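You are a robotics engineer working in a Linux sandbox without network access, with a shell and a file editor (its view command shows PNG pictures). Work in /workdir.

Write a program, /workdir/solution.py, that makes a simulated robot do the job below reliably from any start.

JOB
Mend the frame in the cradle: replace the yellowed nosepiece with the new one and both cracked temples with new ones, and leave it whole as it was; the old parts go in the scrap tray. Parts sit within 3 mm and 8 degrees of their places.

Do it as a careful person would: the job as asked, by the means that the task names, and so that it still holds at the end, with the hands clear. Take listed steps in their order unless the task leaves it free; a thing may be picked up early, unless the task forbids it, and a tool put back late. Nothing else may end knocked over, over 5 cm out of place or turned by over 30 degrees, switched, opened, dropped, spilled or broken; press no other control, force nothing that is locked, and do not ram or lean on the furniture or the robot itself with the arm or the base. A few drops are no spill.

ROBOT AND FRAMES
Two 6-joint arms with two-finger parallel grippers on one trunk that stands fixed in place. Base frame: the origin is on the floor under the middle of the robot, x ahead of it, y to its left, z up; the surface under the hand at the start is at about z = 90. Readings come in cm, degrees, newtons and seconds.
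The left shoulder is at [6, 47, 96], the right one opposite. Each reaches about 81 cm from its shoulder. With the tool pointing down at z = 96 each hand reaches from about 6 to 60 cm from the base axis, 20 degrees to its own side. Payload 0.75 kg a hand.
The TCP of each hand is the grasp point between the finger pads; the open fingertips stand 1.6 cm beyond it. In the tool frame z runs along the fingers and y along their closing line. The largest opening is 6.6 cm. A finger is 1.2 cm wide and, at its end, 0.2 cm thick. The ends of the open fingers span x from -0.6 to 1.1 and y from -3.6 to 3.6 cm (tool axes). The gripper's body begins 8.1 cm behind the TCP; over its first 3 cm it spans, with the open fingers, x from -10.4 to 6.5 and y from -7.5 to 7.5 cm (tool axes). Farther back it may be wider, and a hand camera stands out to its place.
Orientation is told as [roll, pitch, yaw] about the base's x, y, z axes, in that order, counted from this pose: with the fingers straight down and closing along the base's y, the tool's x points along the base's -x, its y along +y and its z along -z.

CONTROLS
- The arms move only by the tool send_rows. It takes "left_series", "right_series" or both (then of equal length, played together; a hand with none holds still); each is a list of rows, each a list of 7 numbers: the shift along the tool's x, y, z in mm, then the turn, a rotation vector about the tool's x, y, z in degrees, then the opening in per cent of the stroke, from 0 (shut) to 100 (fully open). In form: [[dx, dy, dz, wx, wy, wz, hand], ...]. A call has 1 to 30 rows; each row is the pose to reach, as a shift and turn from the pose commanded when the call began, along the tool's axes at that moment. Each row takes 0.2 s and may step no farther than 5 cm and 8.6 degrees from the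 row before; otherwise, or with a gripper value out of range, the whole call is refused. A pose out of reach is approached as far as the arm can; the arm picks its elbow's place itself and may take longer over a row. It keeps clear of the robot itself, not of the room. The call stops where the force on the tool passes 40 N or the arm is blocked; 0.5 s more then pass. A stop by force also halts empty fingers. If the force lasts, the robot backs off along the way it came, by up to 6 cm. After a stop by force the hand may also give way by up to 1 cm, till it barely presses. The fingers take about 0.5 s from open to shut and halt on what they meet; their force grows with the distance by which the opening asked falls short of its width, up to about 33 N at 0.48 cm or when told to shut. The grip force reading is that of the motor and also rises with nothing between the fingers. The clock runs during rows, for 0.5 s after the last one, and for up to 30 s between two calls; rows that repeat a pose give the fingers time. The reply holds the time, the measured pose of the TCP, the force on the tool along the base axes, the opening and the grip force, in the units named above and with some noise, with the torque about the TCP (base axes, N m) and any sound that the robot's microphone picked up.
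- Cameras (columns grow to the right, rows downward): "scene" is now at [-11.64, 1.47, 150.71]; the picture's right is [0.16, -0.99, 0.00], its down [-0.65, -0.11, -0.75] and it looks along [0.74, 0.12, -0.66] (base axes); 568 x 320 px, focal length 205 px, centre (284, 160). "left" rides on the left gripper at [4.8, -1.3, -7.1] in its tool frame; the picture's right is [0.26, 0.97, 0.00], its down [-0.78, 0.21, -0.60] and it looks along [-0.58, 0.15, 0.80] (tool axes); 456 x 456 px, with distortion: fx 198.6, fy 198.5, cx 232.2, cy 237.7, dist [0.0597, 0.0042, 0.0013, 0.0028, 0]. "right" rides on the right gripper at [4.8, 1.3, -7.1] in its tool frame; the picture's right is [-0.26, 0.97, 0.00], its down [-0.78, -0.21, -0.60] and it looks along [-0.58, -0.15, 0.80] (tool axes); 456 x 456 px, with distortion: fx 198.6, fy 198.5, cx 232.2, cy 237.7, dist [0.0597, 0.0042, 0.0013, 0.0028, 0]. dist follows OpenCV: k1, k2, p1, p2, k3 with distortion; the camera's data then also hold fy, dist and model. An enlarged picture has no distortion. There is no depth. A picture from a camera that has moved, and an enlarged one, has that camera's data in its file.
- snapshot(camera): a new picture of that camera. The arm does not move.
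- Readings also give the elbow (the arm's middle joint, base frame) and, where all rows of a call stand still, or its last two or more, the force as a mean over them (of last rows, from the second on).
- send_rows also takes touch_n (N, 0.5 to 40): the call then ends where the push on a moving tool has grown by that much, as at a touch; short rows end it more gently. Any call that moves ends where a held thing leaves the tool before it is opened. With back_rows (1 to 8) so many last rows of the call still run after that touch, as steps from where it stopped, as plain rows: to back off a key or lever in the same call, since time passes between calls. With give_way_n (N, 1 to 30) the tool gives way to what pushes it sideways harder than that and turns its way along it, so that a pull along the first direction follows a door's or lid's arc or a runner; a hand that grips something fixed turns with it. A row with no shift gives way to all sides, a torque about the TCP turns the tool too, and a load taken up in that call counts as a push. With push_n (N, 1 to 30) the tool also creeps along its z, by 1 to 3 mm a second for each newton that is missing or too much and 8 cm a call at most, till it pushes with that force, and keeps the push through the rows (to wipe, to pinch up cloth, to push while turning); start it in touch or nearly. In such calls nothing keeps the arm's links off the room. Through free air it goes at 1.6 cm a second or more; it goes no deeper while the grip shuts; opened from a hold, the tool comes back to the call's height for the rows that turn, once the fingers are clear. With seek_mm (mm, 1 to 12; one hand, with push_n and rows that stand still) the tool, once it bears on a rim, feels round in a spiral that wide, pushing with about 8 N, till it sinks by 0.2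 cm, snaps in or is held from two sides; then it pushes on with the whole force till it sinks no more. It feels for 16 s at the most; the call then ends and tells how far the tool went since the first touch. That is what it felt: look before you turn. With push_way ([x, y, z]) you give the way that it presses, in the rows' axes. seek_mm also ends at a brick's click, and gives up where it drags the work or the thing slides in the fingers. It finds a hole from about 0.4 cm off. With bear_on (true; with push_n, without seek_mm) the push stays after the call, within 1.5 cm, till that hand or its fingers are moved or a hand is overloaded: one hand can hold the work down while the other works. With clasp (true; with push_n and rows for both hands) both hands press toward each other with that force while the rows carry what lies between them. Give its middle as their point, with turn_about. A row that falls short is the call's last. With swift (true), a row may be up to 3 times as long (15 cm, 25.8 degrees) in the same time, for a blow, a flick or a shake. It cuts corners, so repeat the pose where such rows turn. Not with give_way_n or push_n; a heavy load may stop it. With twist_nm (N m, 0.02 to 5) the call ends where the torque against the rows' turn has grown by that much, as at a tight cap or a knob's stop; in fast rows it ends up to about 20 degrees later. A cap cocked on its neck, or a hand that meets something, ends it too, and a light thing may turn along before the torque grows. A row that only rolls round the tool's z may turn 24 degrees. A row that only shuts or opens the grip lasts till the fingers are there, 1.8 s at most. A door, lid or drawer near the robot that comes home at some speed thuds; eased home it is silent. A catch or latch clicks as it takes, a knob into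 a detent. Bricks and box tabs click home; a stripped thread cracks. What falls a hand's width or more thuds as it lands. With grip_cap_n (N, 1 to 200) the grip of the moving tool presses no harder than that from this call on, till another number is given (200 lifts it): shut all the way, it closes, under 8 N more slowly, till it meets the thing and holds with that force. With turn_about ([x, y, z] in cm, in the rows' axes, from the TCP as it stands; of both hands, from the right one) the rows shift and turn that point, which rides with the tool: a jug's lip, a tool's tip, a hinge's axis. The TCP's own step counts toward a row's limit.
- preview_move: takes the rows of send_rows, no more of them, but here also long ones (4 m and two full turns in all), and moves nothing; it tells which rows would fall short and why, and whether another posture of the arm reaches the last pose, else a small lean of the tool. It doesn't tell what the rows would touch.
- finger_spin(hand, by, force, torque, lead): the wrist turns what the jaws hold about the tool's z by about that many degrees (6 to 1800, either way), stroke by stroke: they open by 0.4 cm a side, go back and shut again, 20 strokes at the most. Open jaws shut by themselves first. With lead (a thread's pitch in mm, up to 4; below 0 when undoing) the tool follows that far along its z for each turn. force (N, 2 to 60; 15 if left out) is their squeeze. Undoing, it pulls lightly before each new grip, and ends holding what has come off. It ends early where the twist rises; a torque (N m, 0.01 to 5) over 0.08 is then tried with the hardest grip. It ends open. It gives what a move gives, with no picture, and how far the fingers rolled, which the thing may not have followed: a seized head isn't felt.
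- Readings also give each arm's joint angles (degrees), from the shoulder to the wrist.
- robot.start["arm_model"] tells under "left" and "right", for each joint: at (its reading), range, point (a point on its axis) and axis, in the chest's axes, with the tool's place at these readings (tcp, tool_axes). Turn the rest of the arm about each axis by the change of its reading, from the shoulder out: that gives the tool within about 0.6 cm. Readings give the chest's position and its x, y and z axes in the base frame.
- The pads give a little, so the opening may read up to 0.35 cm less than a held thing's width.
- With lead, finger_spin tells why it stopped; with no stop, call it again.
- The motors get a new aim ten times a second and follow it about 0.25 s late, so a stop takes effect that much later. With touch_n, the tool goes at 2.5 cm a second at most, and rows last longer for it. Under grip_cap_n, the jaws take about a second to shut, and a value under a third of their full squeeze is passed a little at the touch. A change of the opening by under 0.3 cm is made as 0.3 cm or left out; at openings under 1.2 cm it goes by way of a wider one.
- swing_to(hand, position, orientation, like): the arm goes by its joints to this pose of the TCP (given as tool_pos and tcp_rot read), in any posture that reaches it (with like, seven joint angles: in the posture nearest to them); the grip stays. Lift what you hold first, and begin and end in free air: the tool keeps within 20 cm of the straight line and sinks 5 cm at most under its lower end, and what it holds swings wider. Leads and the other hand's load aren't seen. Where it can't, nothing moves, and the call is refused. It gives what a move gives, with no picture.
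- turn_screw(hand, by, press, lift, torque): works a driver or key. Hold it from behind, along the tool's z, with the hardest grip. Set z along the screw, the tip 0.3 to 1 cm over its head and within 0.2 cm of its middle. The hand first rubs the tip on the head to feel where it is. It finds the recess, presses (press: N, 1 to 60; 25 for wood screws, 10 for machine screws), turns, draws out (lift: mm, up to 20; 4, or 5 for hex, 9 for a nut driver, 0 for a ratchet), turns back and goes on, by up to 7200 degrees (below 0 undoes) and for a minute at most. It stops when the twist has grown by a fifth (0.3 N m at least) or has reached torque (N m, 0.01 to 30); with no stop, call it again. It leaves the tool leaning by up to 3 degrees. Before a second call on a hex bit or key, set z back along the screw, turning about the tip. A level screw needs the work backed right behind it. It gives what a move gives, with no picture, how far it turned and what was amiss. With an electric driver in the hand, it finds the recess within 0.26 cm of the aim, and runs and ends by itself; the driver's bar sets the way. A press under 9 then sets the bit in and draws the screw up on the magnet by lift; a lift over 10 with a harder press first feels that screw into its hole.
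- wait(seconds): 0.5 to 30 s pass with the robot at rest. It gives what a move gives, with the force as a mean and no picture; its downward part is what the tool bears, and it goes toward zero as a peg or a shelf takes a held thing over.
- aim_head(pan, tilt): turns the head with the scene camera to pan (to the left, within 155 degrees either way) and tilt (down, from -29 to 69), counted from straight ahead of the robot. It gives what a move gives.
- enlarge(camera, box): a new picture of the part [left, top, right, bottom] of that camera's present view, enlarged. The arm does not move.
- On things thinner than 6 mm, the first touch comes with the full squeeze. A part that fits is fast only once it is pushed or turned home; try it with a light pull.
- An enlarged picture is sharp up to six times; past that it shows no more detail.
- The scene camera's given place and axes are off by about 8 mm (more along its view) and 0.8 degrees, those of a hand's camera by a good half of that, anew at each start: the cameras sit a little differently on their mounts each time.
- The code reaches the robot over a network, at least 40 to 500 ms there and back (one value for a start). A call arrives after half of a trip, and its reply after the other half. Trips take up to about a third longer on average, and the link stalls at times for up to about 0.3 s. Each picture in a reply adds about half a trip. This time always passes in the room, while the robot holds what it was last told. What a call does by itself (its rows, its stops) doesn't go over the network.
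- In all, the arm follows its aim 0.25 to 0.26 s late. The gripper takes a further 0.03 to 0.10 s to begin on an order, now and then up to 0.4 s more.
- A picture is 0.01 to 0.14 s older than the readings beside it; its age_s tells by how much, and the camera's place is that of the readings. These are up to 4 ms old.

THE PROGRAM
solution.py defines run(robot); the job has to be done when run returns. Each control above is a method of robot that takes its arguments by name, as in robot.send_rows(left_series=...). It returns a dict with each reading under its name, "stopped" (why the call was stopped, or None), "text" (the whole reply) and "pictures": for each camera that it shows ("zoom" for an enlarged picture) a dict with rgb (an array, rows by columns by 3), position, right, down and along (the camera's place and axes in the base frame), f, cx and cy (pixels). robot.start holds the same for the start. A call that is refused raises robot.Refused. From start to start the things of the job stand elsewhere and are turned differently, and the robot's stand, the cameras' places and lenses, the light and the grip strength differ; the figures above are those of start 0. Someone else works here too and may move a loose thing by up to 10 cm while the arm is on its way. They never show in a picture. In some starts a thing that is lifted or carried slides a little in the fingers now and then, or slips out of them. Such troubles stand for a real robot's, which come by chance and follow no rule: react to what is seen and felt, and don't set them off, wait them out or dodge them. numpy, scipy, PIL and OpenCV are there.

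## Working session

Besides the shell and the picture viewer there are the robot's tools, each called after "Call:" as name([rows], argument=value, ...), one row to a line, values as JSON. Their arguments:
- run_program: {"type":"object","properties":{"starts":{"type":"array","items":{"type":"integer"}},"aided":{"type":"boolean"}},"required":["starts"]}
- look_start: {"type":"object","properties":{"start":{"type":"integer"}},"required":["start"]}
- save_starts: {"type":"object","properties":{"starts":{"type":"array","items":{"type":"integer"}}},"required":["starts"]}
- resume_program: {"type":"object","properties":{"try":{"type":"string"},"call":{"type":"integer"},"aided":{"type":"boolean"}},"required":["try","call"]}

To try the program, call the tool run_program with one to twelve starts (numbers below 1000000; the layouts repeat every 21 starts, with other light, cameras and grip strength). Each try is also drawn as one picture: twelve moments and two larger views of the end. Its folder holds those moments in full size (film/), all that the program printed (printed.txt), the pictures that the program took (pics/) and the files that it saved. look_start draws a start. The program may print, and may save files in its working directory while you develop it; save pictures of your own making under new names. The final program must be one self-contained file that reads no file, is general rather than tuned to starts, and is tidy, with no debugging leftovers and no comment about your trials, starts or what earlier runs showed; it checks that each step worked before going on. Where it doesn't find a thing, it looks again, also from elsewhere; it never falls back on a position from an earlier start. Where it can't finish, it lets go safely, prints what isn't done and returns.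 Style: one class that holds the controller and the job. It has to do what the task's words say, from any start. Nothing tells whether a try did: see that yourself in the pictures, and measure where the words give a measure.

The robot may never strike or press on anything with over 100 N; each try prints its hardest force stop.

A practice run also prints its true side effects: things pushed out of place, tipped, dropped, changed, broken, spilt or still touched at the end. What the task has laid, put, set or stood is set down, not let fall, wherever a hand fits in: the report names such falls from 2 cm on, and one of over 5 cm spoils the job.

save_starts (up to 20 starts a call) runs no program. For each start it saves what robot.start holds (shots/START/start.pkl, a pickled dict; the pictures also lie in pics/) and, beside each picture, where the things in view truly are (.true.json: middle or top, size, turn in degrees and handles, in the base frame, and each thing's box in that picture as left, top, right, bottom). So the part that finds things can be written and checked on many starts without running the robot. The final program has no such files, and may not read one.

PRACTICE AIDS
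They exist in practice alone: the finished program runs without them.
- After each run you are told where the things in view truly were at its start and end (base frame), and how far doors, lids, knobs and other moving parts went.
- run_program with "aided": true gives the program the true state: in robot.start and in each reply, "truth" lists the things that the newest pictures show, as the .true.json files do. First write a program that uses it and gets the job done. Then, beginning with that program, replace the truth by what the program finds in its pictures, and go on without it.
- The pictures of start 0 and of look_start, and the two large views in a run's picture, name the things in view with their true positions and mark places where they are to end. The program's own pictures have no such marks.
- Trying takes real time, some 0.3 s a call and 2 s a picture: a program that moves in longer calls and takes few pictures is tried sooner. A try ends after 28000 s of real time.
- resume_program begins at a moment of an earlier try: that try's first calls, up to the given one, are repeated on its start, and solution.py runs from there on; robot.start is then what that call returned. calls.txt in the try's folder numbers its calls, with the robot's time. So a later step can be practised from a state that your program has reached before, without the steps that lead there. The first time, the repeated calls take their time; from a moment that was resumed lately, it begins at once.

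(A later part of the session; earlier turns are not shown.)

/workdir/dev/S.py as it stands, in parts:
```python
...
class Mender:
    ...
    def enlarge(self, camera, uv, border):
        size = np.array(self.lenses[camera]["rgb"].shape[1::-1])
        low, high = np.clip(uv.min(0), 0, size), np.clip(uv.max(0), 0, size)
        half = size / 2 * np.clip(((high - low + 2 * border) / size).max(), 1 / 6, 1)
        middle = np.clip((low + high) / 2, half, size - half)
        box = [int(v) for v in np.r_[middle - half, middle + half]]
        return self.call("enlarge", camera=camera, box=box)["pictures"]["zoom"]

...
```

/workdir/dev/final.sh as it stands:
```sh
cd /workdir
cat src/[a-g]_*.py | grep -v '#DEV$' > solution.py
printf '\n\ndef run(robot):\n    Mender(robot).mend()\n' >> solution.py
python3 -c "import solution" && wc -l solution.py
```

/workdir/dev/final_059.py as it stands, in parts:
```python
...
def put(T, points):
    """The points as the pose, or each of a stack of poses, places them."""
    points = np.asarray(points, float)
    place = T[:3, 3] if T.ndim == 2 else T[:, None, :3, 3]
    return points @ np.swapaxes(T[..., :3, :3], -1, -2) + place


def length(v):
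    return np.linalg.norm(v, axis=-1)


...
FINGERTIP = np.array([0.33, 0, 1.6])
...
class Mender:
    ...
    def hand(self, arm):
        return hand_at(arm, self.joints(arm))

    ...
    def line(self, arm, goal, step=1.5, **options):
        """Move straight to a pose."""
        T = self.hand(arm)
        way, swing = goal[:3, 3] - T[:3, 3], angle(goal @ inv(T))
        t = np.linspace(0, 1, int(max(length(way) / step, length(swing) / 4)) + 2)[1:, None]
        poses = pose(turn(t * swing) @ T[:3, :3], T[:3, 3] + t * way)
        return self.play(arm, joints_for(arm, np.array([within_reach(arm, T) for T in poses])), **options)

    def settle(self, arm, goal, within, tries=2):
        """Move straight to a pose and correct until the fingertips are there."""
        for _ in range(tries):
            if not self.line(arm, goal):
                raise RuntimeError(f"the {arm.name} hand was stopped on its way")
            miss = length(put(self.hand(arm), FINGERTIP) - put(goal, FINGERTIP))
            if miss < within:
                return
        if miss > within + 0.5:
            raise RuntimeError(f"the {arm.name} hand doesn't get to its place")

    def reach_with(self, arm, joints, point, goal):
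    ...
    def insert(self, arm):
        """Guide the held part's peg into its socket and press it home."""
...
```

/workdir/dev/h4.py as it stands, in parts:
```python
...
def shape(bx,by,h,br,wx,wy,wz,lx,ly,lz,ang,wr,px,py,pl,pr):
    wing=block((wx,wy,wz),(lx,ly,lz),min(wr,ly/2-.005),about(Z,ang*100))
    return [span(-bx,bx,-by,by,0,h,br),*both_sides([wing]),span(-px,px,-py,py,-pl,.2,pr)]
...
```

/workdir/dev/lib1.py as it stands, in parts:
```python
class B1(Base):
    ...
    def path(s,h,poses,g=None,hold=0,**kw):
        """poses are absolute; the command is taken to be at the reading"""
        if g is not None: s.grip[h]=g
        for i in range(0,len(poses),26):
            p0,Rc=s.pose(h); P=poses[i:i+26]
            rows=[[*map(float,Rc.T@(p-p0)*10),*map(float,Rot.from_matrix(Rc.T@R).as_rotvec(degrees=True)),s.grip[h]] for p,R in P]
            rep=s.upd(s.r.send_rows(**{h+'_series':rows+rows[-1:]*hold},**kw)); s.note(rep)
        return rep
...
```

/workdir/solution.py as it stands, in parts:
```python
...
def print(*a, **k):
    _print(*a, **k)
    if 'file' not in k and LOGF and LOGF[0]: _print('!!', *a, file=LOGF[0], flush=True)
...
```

View /workdir/dev/end20.png

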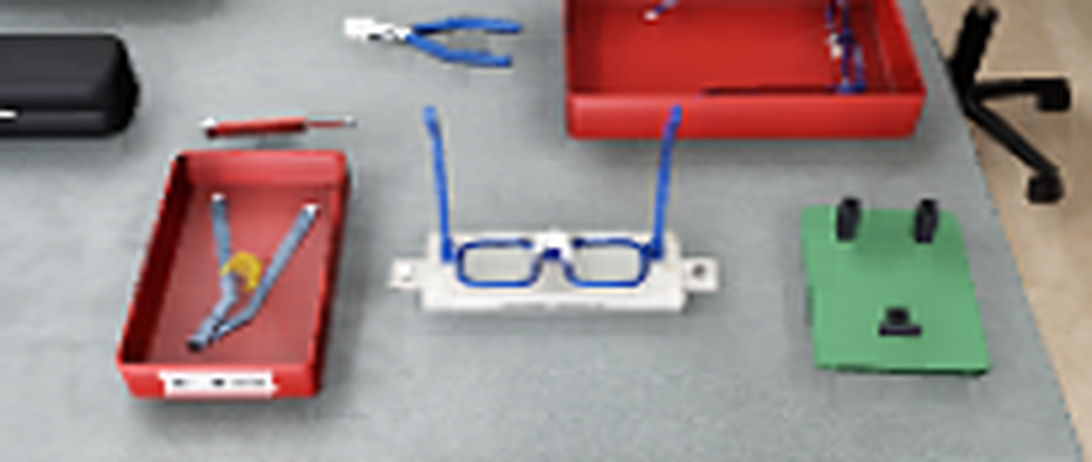

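Call:
run_program(starts=[216,217])

```text
start 216: the program ran to its end; ended at 621 s after 539 calls; force stops 0; side effects: none; picture: runs/060_start216/film.png
truly, at the start (base frame, cm): glasses front middle [45.0, 19.0, 91.8], turned -90.0 degrees; new nosepiece middle [35.3, 17.3, 90.6], turned -32.0 degrees; new temple middle [44.3, 5.3, 97.9], turned -84.0 degrees; new temple middle [44.8, 0.5, 97.9], turned -84.0 degrees; cracked temple middle [44.9, 25.4, 98.9], turned -90.0 degrees; cracked temple middle [44.9, 12.7, 98.9], turned -90.0 degrees; scrap tray top [44.5, 37.5, 90.4], turned -90.0 degrees; scrap tray middle [44.5, 37.5, 91.7], turned -90.0 degrees; spares board middle [41.0, 2.5, 91.7], turned -84.0 degrees; optical screwdriver middle [59.7, 37.4, 90.5], turned -84.0 degrees; right bench top drawer middle [46.6, 18.0, 77.3], slid to -0.0 (shut 0.0, open 29.0)
truly, at the end (base frame, cm): glasses front middle [45.0, 19.0, 91.8], turned -90.0 degrees; new nosepiece middle [45.2, 18.9, 92.6], turned -87.0 degrees; new temple middle [44.8, 25.3, 98.9], turned -89.0 degrees; new temple middle [45.0, 12.6, 98.9], turned -90.0 degrees; yellowed nosepiece middle [43.9, 36.3, 91.4], turned 166.0 degrees; cracked temple middle [43.6, 37.1, 90.6], turned -96.0 degrees; cracked temple middle [43.5, 37.5, 91.1], turned -84.0 degrees; scrap tray top [44.5, 37.5, 90.4], turned -90.0 degrees; scrap tray middle [44.5, 37.5, 91.7], turned -90.0 degrees
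truly, parts that move: right bench top drawer slides from 0 (shut) to 290 (open) mm: -0 at the start, -0 to -0 on the way, -0 at the end; blue round glasses left temple turns from 85 (shut) to 0 (open) degrees: 0 at the start, 0 to 0 on the way, 0 at the end; right bench third drawer slides from 0 (shut) to 290 (open) mm: 0 at the start, 0 to 0 on the way, 0 at the end; nose pad pliers arm turns from 0 (shut) to 25 (open) degrees: -0 at the start, -0 to -0 on the way, -0 at the end; blue round glasses right temple turns from 85 (shut) to 0 (open) degrees: 0 at the start, 0 to 0 on the way, 0 at the end; black glasses case lid turns from 0 (shut) to 105 (open) degrees: -0 at the start, -0 to -0 on the way, -0 at the end; frame warmer mode dial turns from 0 (shut) to 100 (open) degrees: 0 at the start, 0 to 0 on the way, 0 at the end

start 217: the program ran to its end; ended at 643 s after 595 calls; force stops 0; side effects: none; picture: runs/060_start217/film.png
truly, at the start (base frame, cm): glasses front middle [40.0, 19.0, 91.8], turned -90.0 degrees; new nosepiece middle [41.5, -6.3, 90.6], turned 78.0 degrees; new temple middle [38.6, 3.0, 97.9], turned -90.0 degrees; new temple middle [38.6, -1.8, 97.9], turned -90.0 degrees; yellowed nosepiece middle [40.2, 19.0, 92.6], turned -90.0 degrees; cracked temple middle [39.9, 25.4, 98.9], turned -90.0 degrees; cracked temple middle [39.9, 12.7, 98.9], turned -90.0 degrees; scrap tray top [39.5, 37.5, 90.4], turned -90.0 degrees; scrap tray middle [39.5, 37.5, 91.7], turned -90.0 degrees; spares board middle [35.0, 0.6, 91.7], turned -90.0 degrees; blue round glasses left temple middle [55.4, 5.5, 92.9], turned to 0.0 degrees (shut 85.0, open 0.0); optical screwdriver middle [54.7, 37.4, 90.5], turned -84.0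 degrees; right bench top drawer middle [41.6, 18.0, 77.3], slid to -0.0 (shut 0.0, open 29.0)
truly, at the end (base frame, cm): glasses front middle [40.0, 18.9, 91.8], turned -90.0 degrees; new nosepiece middle [40.1, 18.9, 92.6], turned -90.0 degrees; new temple middle [39.9, 25.3, 98.9], turned -90.0 degrees; new temple middle [39.8, 12.6, 98.9], turned -90.0 degrees; yellowed nosepiece middle [39.4, 37.7, 91.3], turned 91.0 degrees; cracked temple middle [39.2, 38.0, 90.6], turned -98.0 degrees; cracked temple middle [39.2, 35.6, 90.9], turned 42.0 degrees; scrap tray top [39.5, 37.5, 90.4], turned -90.0 degrees; scrap tray middle [39.5, 37.5, 91.7], turned -90.0 degrees; optical screwdriver middle [54.7, 37.4, 90.5], turned -84.0 degrees; black glasses case lid middle [57.0, 56.0, 94.6], turned to -0.0 degrees (shut 0.0, open 105.0)
truly, parts that move: blue round glasses left temple turns from 85 (shut) to 0 (open) degrees: 0 at the start, 0 to 0 on the way, 0 at the end; right bench top drawer slides from 0 (shut) to 290 (open) mm: -0 at the start, -0 to -0 on the way, -0 at the end; black glasses case lid turns from 0 (shut) to 105 (open) degrees: -0 at the start, -0 to -0 on the way, -0 at the end; right bench third drawer slides from 0 (shut) to 290 (open) mm: 0 at the start, 0 to 0 on the way, 0 at the end; blue round glasses right temple turns from 85 (shut) to 0 (open) degrees: 0 at the start, 0 to 0 on the way, 0 at the end; nose pad pliers arm turns from 0 (shut) to 25 (open) degrees: -0 at the start, -0 to -0 on the way, -0 at the end
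```

```bash
cd /workdir && cp dev/final_059.py solution.py && for r in 059_start216 060_start216 059_start217 060_start217; do python3 - $r <<'E'
import sys,json,glob,re,numpy as np
r='runs/'+sys.argv[1]
L=[l.split() for l in open(r+'/calls.txt') if l[0].isdigit()]
s=''.join({'send_rows':'.','enlarge':'e','snapshot':'S'}.get(l[3],'?') for l in L)
print(sys.argv[1]); 
for i in range(0,len(s),150): print('%3d'%(i+1),s[i:i+150])
E
done; grep -E "MARK|PULL|PRESS" runs/060_start216/log.txt runs/060_start217/log.txt | cut -c1-190
```

```text
059_start216
  1 ee..?Seeeeeeeeeeeeeeeeeeeeeee.e..e.e.e.e.ee.e.e...e...e.e.e.e.e.ee.e...........e.e.e.e..e...e.e.e.e.ee.e.......e..........S..Se.e.e.e...e.........ee.e
151 ..e.e.e.e.e.ee.e.......e.e........S..Se.e.e.e.e.e.e........ee..e.ee..e.e.e.ee.e.......e.e..........S..Se.e.e.e.e.e..e........eeeeeeeeeeeeee.e.e.eeee.e
301 .ee.e.e.e......e.e.e.e.ee..e.e.e.e.eeee.eeee.eeee.....eeee.......e.e.e.e.e.e.e.............S..Se.e.e.ee.e..e.e.ee.e.e.e.e.e.e.e......e.e.e.ee..e.eeee.
451 eeee.eeee...eeee.........e.e.e.ee.e.e.e.ee.e.e.e.e.e.e.e.e.e.e.......e.e..e.eeee.eeee.eeee.........eeee..........e.ee
060_start216
  1 ee..?Seeeeeeeeeeeeeeeeeeeeeee.e..e.e.e.e.ee.e.e...e...e.e.e.e.e.ee.e.........e............S..Se.e.e.e.e..e........ee.e..e.e.e.ee.e........e.e.........
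151 .S..Se.e.e.e.e..e.........ee..e.ee..e.e.e.ee.e...........e.e..............S..Se.e.e.e.e.e.........eeeeeeeeeeeeee.e.e.eeee.e.ee.e.e.e.......e.e.e.e.ee.
301 .e.e.e.e.eeee.eeee.eeee...eeee.......e.e.e.e.e.e.e............S..Se.e.e.ee.e..e.e.ee.e.e.e.e.e.e.e......e.e.e.ee..e.e.eeeee.eeee.eeee...eeee.........e
451 .e.e.e.ee.e.e.e.ee.e.e.e.e.e.e.e.e.e.e.......e.e.e..e.eeee.eeee.eeee...eeee..........e.ee
059_start217
  1 ee..?Seeeeeeeeeee.e..e.e.e.e.ee.e.e.e...e...e.e.e.e.e.ee.e........e.e.e.e..e...e.e.e.e.e.ee.e..........e................S..Se.e.e.e.e..e.........ee..e
151 ...e.e.e.e.ee.e..........e...........S..Se.e.e.e.e.e.e.e.e........ee..e..e.e.e.e.e.ee.e.........e..................S..Se.e.e.e.e...e........eee..e.e.e
301 e.e.e.e.....e.e.e.e.e.e.e.e.e.e.e.e.e.e.e.e.e.e........e.e.e.e.e..e.e.ee.e.e.e.e.e.e.e.e.e.e......e.e.e.e.e.e.e.e.e.e.e.ee..e.e.e.eeee.eeee.eeee...eee
451 e.......e.e.e.e.e.e.e..........S..Se.ee..e.e.ee.e.e.e.e.....e.e.e.e.ee..e.e.eeeee.eeee.eeee...eeee.........e.e.ee.e.e.e.ee.e.e.e.e.e.e.e.e.e.e........
601 e.e.e..e.e.eeee.eeee.eeee...eeee......eeee.....eeee.........e.e.ee
060_start217
  1 ee..?Seeeeeeeeeee.e..e.e.e.e.ee.e.e.e...e...e.e.e.e.e.ee.e.........e............S..Se.e.e.e..e........ee..e...e.e.e.e.ee.e..........e........S..Se.e.e
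151 .e.e.e..e........ee..e..e.e.e.e.ee.e..........e................S..Se.e.e.e.e...e........eee..e.e.ee.e.e.e.e.e.e.e.....e.e.e.e.e.e.e.........e.e.e.e..e
301 .e.ee.e.e.e.e.e.e.e.e.e.e.......e.e.e.e.e.e.e.e.e.e.e.ee..e.e.e.eeee.eeee.eeee..........eeee.......e.e..e.e.e.e..........S..Se.ee..e.e.ee.e.e.e.e.....
451 .e.e.e.ee..e.e.eeeee.eeee.eeee....eeee....eeee.........e.e.ee.e.e.e.ee.e.e.e.e.e.e.e.e.e.e.......e.e.e..e.e.eeee.eeee.eeee....eeee.........e.e.ee
runs/060_start216/log.txt:MARK survey48 call 48 t 49.0 cpu 6
runs/060_start216/log.txt:PULL cracked left temple left (47.2 24.1 96.7 | -91 62 0) hold (47.7 18.9 93.7 | 38 68 -8) lever 1.9 gap 1.5 score -0.3
runs/060_start216/log.txt:MARK pull94 call 94 t 110.3 cpu 10
runs/060_start216/log.txt:MARK discard113 call 113 t 138.6 cpu 11
runs/060_start216/log.txt:PULL cracked right temple left (47.1 11.4 100.3 | -91 70 0) hold (46.6 15.3 91.9 | 29 61 -4) lever 1.4 gap 1.1 score 0.6
runs/060_start216/log.txt:MARK pull155 call 155 t 197.5 cpu 15
runs/060_start216/log.txt:MARK discard175 call 175 t 227.4 cpu 16
runs/060_start216/log.txt:PULL yellowed nosepiece left (46.6 19.1 92.5 | 0 0 -88) hold (46.6 15.4 91.9 | 27 62 9) lever 1.8 gap 1.2 score 0.0
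runs/060_start216/log.txt:MARK pull228 call 228 t 300.1 cpu 20
runs/060_start216/log.txt:MARK discard247 call 247 t 326.3 cpu 20
runs/060_start216/log.txt:MARK pick288 call 288 t 367.1 cpu 28
runs/060_start216/log.txt:MARK insert337 call 337 t 410.6 cpu 32
runs/060_start216/log.txt:PRESS left (47.2 18.4 93.6 | 0 0 1) reserve 19
runs/060_start216/log.txt:MARK press366 call 366 t 440.9 cpu 33
runs/060_start216/log.txt:MARK pick404 call 404 t 488.3 cpu 35
runs/060_start216/log.txt:MARK insert449 call 449 t 525.6 cpu 39
runs/060_start216/log.txt:MARK pick495 call 495 t 577.3 cpu 41
runs/060_start216/log.txt:MARK insert534 call 534 t 611.4 cpu 43
runs/060_start216/log.txt:MARK end call 539 t 620.5 cpu 44
runs/060_start217/log.txt:MARK survey38 call 38 t 40.6 cpu 4
runs/060_start217/log.txt:PULL cracked left temple left (40.6 25.1 95.7 | -90 62 0) hold (41.2 19.8 93.7 | 36 67 -10) lever 1.9 gap 1.7 score -0.0
runs/060_start217/log.txt:MARK pull84 call 84 t 99.7 cpu 8
runs/060_start217/log.txt:MARK discard101 call 101 t 125.4 cpu 9
runs/060_start217/log.txt:PULL cracked right temple left (40.7 12.4 100.2 | -90 62 180) hold (39.9 16.6 91.9 | 38 62 4) lever 1.6 gap 1.1 score 0.6
runs/060_start217/log.txt:MARK pull145 call 145 t 189.2 cpu 14
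runs/060_start217/log.txt:MARK discard166 call 166 t 220.6 cpu 16
runs/060_start217/log.txt:PULL yellowed nosepiece left (40.0 20.1 92.5 | 0 0 -89) hold (40.3 16.8 91.9 | 40 60 4) lever 1.6 gap 1.2 score 0.6
runs/060_start217/log.txt:MARK pull217 call 217 t 289.4 cpu 20
runs/060_start217/log.txt:MARK discard237 call 237 t 318.1 cpu 21
runs/060_start217/log.txt:MARK pick268 call 268 t 353.2 cpu 28
runs/060_start217/log.txt:MARK lay_aside290 call 290 t 375.1 cpu 29
runs/060_start217/log.txt:MARK pick331 call 331 t 413.1 cpu 31
runs/060_start217/log.txt:MARK insert399 call 399 t 466.9 cpu 36
runs/060_start217/log.txt:PRESS left (40.6 19.3 93.6 | 0 0 -0) reserve 30
runs/060_start217/log.txt:MARK press425 call 425 t 493.4 cpu 37
runs/060_start217/log.txt:MARK pick451 call 451 t 519.6 cpu 39
runs/060_start217/log.txt:MARK insert505 call 505 t 557.2 cpu 42
runs/060_start217/log.txt:MARK pick547 call 547 t 602.1 cpu 44
runs/060_start217/log.txt:MARK insert588 call 588 t 633.0 cpu 46
runs/060_start217/log.txt:MARK end call 595 t 643.0 cpu 47
```

```bash
cd /workdir && sed -n 64,84p runs/059_start216/calls.txt; echo; sed -n 62,78p runs/059_start217/calls.txt; cat > solution.py <<'E'
from PIL import Image
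import numpy as np
def run(robot):
    print({k: v for k, v in robot.start.items() if k.startswith('right_') or k in ('time_s', 'stopped')})
    print([l for l in robot.start['text'].split('\n') if not l.startswith(('left_', 'right_', 'chest', 'head', 'time'))])
    r = robot.wait(seconds=2); print({k: v for k, v in r.items() if k in ('right_tool_pos', 'right_ft_force')})
    a = robot.enlarge(camera='scene', box=[150, 100, 330, 220])['pictures']['zoom']['rgb']
    b = robot.snapshot(camera='right')['pictures']['right']['rgb']
    h = 456; a = np.array(Image.fromarray(a).resize((a.shape[1] * h // a.shape[0], h)))
    Image.fromarray(np.concatenate([a, b], 1)).save('peek.png')
E
```

```text
64 75.8 s send_rows
65 76.0 s enlarge
66 76.5 s enlarge
67 78.1 s send_rows
68 78.3 s enlarge
69 79.5 s send_rows
70 80.3 s send_rows
71 81.2 s send_rows
72 82.1 s send_rows
73 83.0 s send_rows
74 84.1 s send_rows
75 85.4 s send_rows
76 86.8 s send_rows
77 88.1 s send_rows
78 89.6 s send_rows
79 91.1 s send_rows
80 91.8 s enlarge
81 93.4 s send_rows
82 93.6 s enlarge
83 95.2 s send_rows
84 95.3 s enlarge

62 73.3 s send_rows
63 74.7 s send_rows
64 75.9 s send_rows
65 77.1 s send_rows
66 78.7 s send_rows
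67 79.5 s enlarge
68 81.0 s send_rows
69 81.1 s enlarge
70 82.5 s send_rows
71 82.7 s enlarge
72 84.2 s send_rows
73 84.2 s enlarge
74 89.7 s send_rows
75 97.3 s send_rows
76 97.4 s enlarge
77 102.4 s send_rows
78 103.6 s send_rows
```

Call:
resume_program(try="059_start217", call=61)

```text
start 217: the program ran to its end; ended at 75 s after 3 calls; force stops 0; side effects: none; picture: runs/061_start217/film.png
truly, at the start (base frame, cm): glasses front middle [40.0, 19.0, 91.8], turned -90.0 degrees; new nosepiece middle [41.5, -6.3, 90.6], turned 78.0 degrees; new temple middle [38.6, 3.0, 97.9], turned -90.0 degrees; new temple middle [38.6, -1.8, 97.9], turned -90.0 degrees; yellowed nosepiece middle [40.2, 19.0, 92.6], turned -90.0 degrees; cracked temple middle [39.9, 25.4, 98.9], turned -90.0 degrees; cracked temple middle [39.9, 12.7, 98.9], turned -90.0 degrees; scrap tray top [39.5, 37.5, 90.4], turned -90.0 degrees; scrap tray middle [39.5, 37.5, 91.7], turned -90.0 degrees; spares board middle [35.0, 0.6, 91.7], turned -90.0 degrees; blue round glasses left temple middle [55.4, 5.5, 92.9], turned to 0.0 degrees (shut 85.0, open 0.0); optical screwdriver middle [54.7, 37.4, 90.5], turned -84.0 degrees; right bench top drawer middle [41.6, 18.0, 77.3], slid to -0.0 (shut 0.0, open 29.0)
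truly, at the end (base frame, cm): glasses front middle [40.0, 19.0, 91.8], turned -90.0 degrees; new nosepiece middle [41.5, -6.3, 90.6], turned 78.0 degrees; new temple middle [38.6, 3.0, 97.9], turned -90.0 degrees; new temple middle [38.6, -1.8, 97.9], turned -90.0 degrees; yellowed nosepiece middle [40.2, 19.0, 92.6], turned -90.0 degrees; cracked temple middle [39.9, 25.4, 98.9], turned -90.0 degrees; cracked temple middle [39.9, 12.7, 98.9], turned -90.0 degrees; scrap tray top [39.5, 37.5, 90.4], turned -90.0 degrees; spares board middle [35.0, 0.6, 91.7], turned -90.0 degrees; right bench top drawer middle [41.6, 18.0, 77.3], slid to -0.0 (shut 0.0, open 29.0); scrap tray middle [39.5, 37.5, 91.7], turned -90.0 degrees; blue round glasses left temple middle [55.4, 5.5, 92.9], turned to 0.0 degrees (shut 85.0, open 0.0); job tray middle [62.0, 6.0, 92.1], turned 0.0 degrees; optical screwdriver middle [54.7, 37.4, 90.5], turned -84.0 degrees; nose pad pliers middle [64.7, 28.1, 90.5], turned 80.0 degrees; nose pad pliers arm middle [66.7, 27.4, 90.5], turned to -0.0 degrees (shut 0.0, open 25.0)
truly, parts that move: blue round glasses left temple turns from 85 (shut) to 0 (open) degrees: 0 at the start, 0 to 0 on the way, 0 at the end; right bench top drawer slides from 0 (shut) to 290 (open) mm: -0 at the start, -0 to -0 on the way, -0 at the end; black glasses case lid turns from 0 (shut) to 105 (open) degrees: -0 at the start, -0 to -0 on the way, -0 at the end; right bench third drawer slides from 0 (shut) to 290 (open) mm: 0 at the start, 0 to 0 on the way, 0 at the end; blue round glasses right temple turns from 85 (shut) to 0 (open) degrees: 0 at the start, 0 to 0 on the way, 0 at the end; nose pad pliers arm turns from 0 (shut) to 25 (open) degrees: -0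 at the start, -0 to -0 on the way, -0 at the end
{'stopped': None, 'time_s': 72.1, 'right_tool_pos': [38.93, 20.79, 98.08], 'right_tcp_rot': [-40.5, -67.3, 77.4], 'right_ft_force': [-0.4, 2.7, 1.2], 'right_ft_torque': [0.05, -0.03, 0.08], 'right_finger_gap': 0.0, 'right_grasp_force': 25.4, 'right_joint angles': [73.2, 63.6, 0.0, 26.6, -63.8, 41.6, 54.6], 'right_elbow': [14.49, -18.7, 104.0]}
["right joints allow a turn about the tool's z of: [120.0, -230.0]"]
{'right_tool_pos': [38.97, 20.77, 97.93], 'right_ft_force': [0.1, 2.6, 1.6]}
```

Call:
resume_program(try="059_start216", call=74)

```text
start 216: the program ran to its end; ended at 87 s after 3 calls; force stops 0; side effects: none; picture: runs/062_start216/film.png
truly, at the start (base frame, cm): glasses front middle [45.0, 19.0, 91.8], turned -90.0 degrees; new nosepiece middle [35.3, 17.3, 90.6], turned -32.0 degrees; new temple middle [44.3, 5.3, 97.9], turned -84.0 degrees; new temple middle [44.8, 0.5, 97.9], turned -84.0 degrees; cracked temple middle [44.9, 25.4, 98.9], turned -90.0 degrees; cracked temple middle [44.9, 12.7, 98.9], turned -90.0 degrees; scrap tray top [44.5, 37.5, 90.4], turned -90.0 degrees; scrap tray middle [44.5, 37.5, 91.7], turned -90.0 degrees; spares board middle [41.0, 2.5, 91.7], turned -84.0 degrees; optical screwdriver middle [59.7, 37.4, 90.5], turned -84.0 degrees; right bench top drawer middle [46.6, 18.0, 77.3], slid to -0.0 (shut 0.0, open 29.0)
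truly, at the end (base frame, cm): glasses front middle [45.0, 19.0, 91.8], turned -90.0 degrees; new nosepiece middle [35.3, 17.3, 90.6], turned -32.0 degrees; new temple middle [44.3, 5.3, 97.9], turned -84.0 degrees; new temple middle [44.8, 0.5, 97.9], turned -84.0 degrees; yellowed nosepiece middle [45.2, 19.0, 92.6], turned -90.0 degrees; cracked temple middle [44.9, 25.4, 98.9], turned -90.0 degrees; cracked temple middle [44.9, 12.7, 98.9], turned -90.0 degrees; scrap tray top [44.5, 37.5, 90.4], turned -90.0 degrees; spares board middle [41.0, 2.5, 91.7], turned -84.0 degrees; right bench top drawer middle [46.6, 18.0, 77.3], slid to -0.0 (shut 0.0, open 29.0); scrap tray middle [44.5, 37.5, 91.7], turned -90.0 degrees; blue round glasses left temple middle [60.4, 5.5, 92.9], turned to 0.0 degrees (shut 85.0, open 0.0); optical screwdriver middle [59.7, 37.4, 90.5], turned -84.0 degrees; job tray middle [67.0, 6.0, 92.1], turned 0.0 degrees; nose pad pliers middle [69.7, 28.1, 90.5], turned 80.0 degrees; nose pad pliers arm middle [71.7, 27.4, 90.5], turned to -0.0 degrees (shut 0.0, open 25.0)
truly, parts that move: right bench top drawer slides from 0 (shut) to 290 (open) mm: -0 at the start, -0 to -0 on the way, -0 at the end; right bench third drawer slides from 0 (shut) to 290 (open) mm: 0 at the start, 0 to 0 on the way, 0 at the end; nose pad pliers arm turns from 0 (shut) to 25 (open) degrees: -0 at the start, -0 to -0 on the way, -0 at the end; black glasses case lid turns from 0 (shut) to 105 (open) degrees: -0 at the start, -0 to -0 on the way, -0 at the end; blue round glasses left temple turns from 85 (shut) to 0 (open) degrees: 0 at the start, 0 to 0 on the way, 0 at the end
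{'stopped': None, 'time_s': 84.1, 'right_tool_pos': [44.18, 19.53, 96.86], 'right_tcp_rot': [-24.5, -66.4, 65.9], 'right_ft_force': [3.4, 13.2, -3.1], 'right_ft_torque': [-0.14, 0.09, -0.07], 'right_finger_gap': 0.0, 'right_grasp_force': 26.1, 'right_joint angles': [66.5, 64.9, 0.0, 23.4, -47.4, 35.0, 41.9], 'right_elbow': [17.91, -19.79, 103.29]}
["right joints allow a turn about the tool's z of: [130.0, -210.0]"]
{'right_tool_pos': [44.18, 19.56, 96.58], 'right_ft_force': [4.0, 16.1, -3.5]}
```

```bash
cd /workdir && python3 - <<'E'
import sys; sys.path.insert(0,'dev'); from ed import *
sub(D, '''        """Move straight to a pose and correct until the fingertips are there."""
        for _ in range(tries):
            if not self.line(arm, goal):
                raise RuntimeError(f"the {arm.name} hand was stopped on its way")
            miss = length(put(self.hand(arm), FINGERTIP) - put(goal, FINGERTIP))
            if miss < within:
                return
        if miss > within + 0.5:
            raise RuntimeError(f"the {arm.name} hand doesn't get to its place")
''', '''        """Move straight to a pose and correct until the fingertips are there, or after some tries nearly so."""
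        for leeway in [0] * (tries - 1) + [0.5] * 3:
            if not self.line(arm, goal):
                raise RuntimeError(f"the {arm.name} hand was stopped on its way")
            if length(put(self.hand(arm), FINGERTIP) - put(goal, FINGERTIP)) < within + leeway:
                return
        raise RuntimeError(f"the {arm.name} hand doesn't get to its place")
''')
E
bash dev/final.sh; cp solution.py dev/final_063.py; diff dev/final_059.py solution.py; awk 'length>120' solution.py | wc -l
```

```text
1833 solution.py
848,849c848,849
<         """Move straight to a pose and correct until the fingertips are there."""
<         for _ in range(tries):
---
>         """Move straight to a pose and correct until the fingertips are there, or after some tries nearly so."""
>         for leeway in [0] * (tries - 1) + [0.5] * 3:
852,853c852
<             miss = length(put(self.hand(arm), FINGERTIP) - put(goal, FINGERTIP))
<             if miss < within:
---
>             if length(put(self.hand(arm), FINGERTIP) - put(goal, FINGERTIP)) < within + leeway:
855,856c854
<         if miss > within + 0.5:
<             raise RuntimeError(f"the {arm.name} hand doesn't get to its place")
---
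>         raise RuntimeError(f"the {arm.name} hand doesn't get to its place")
0
```

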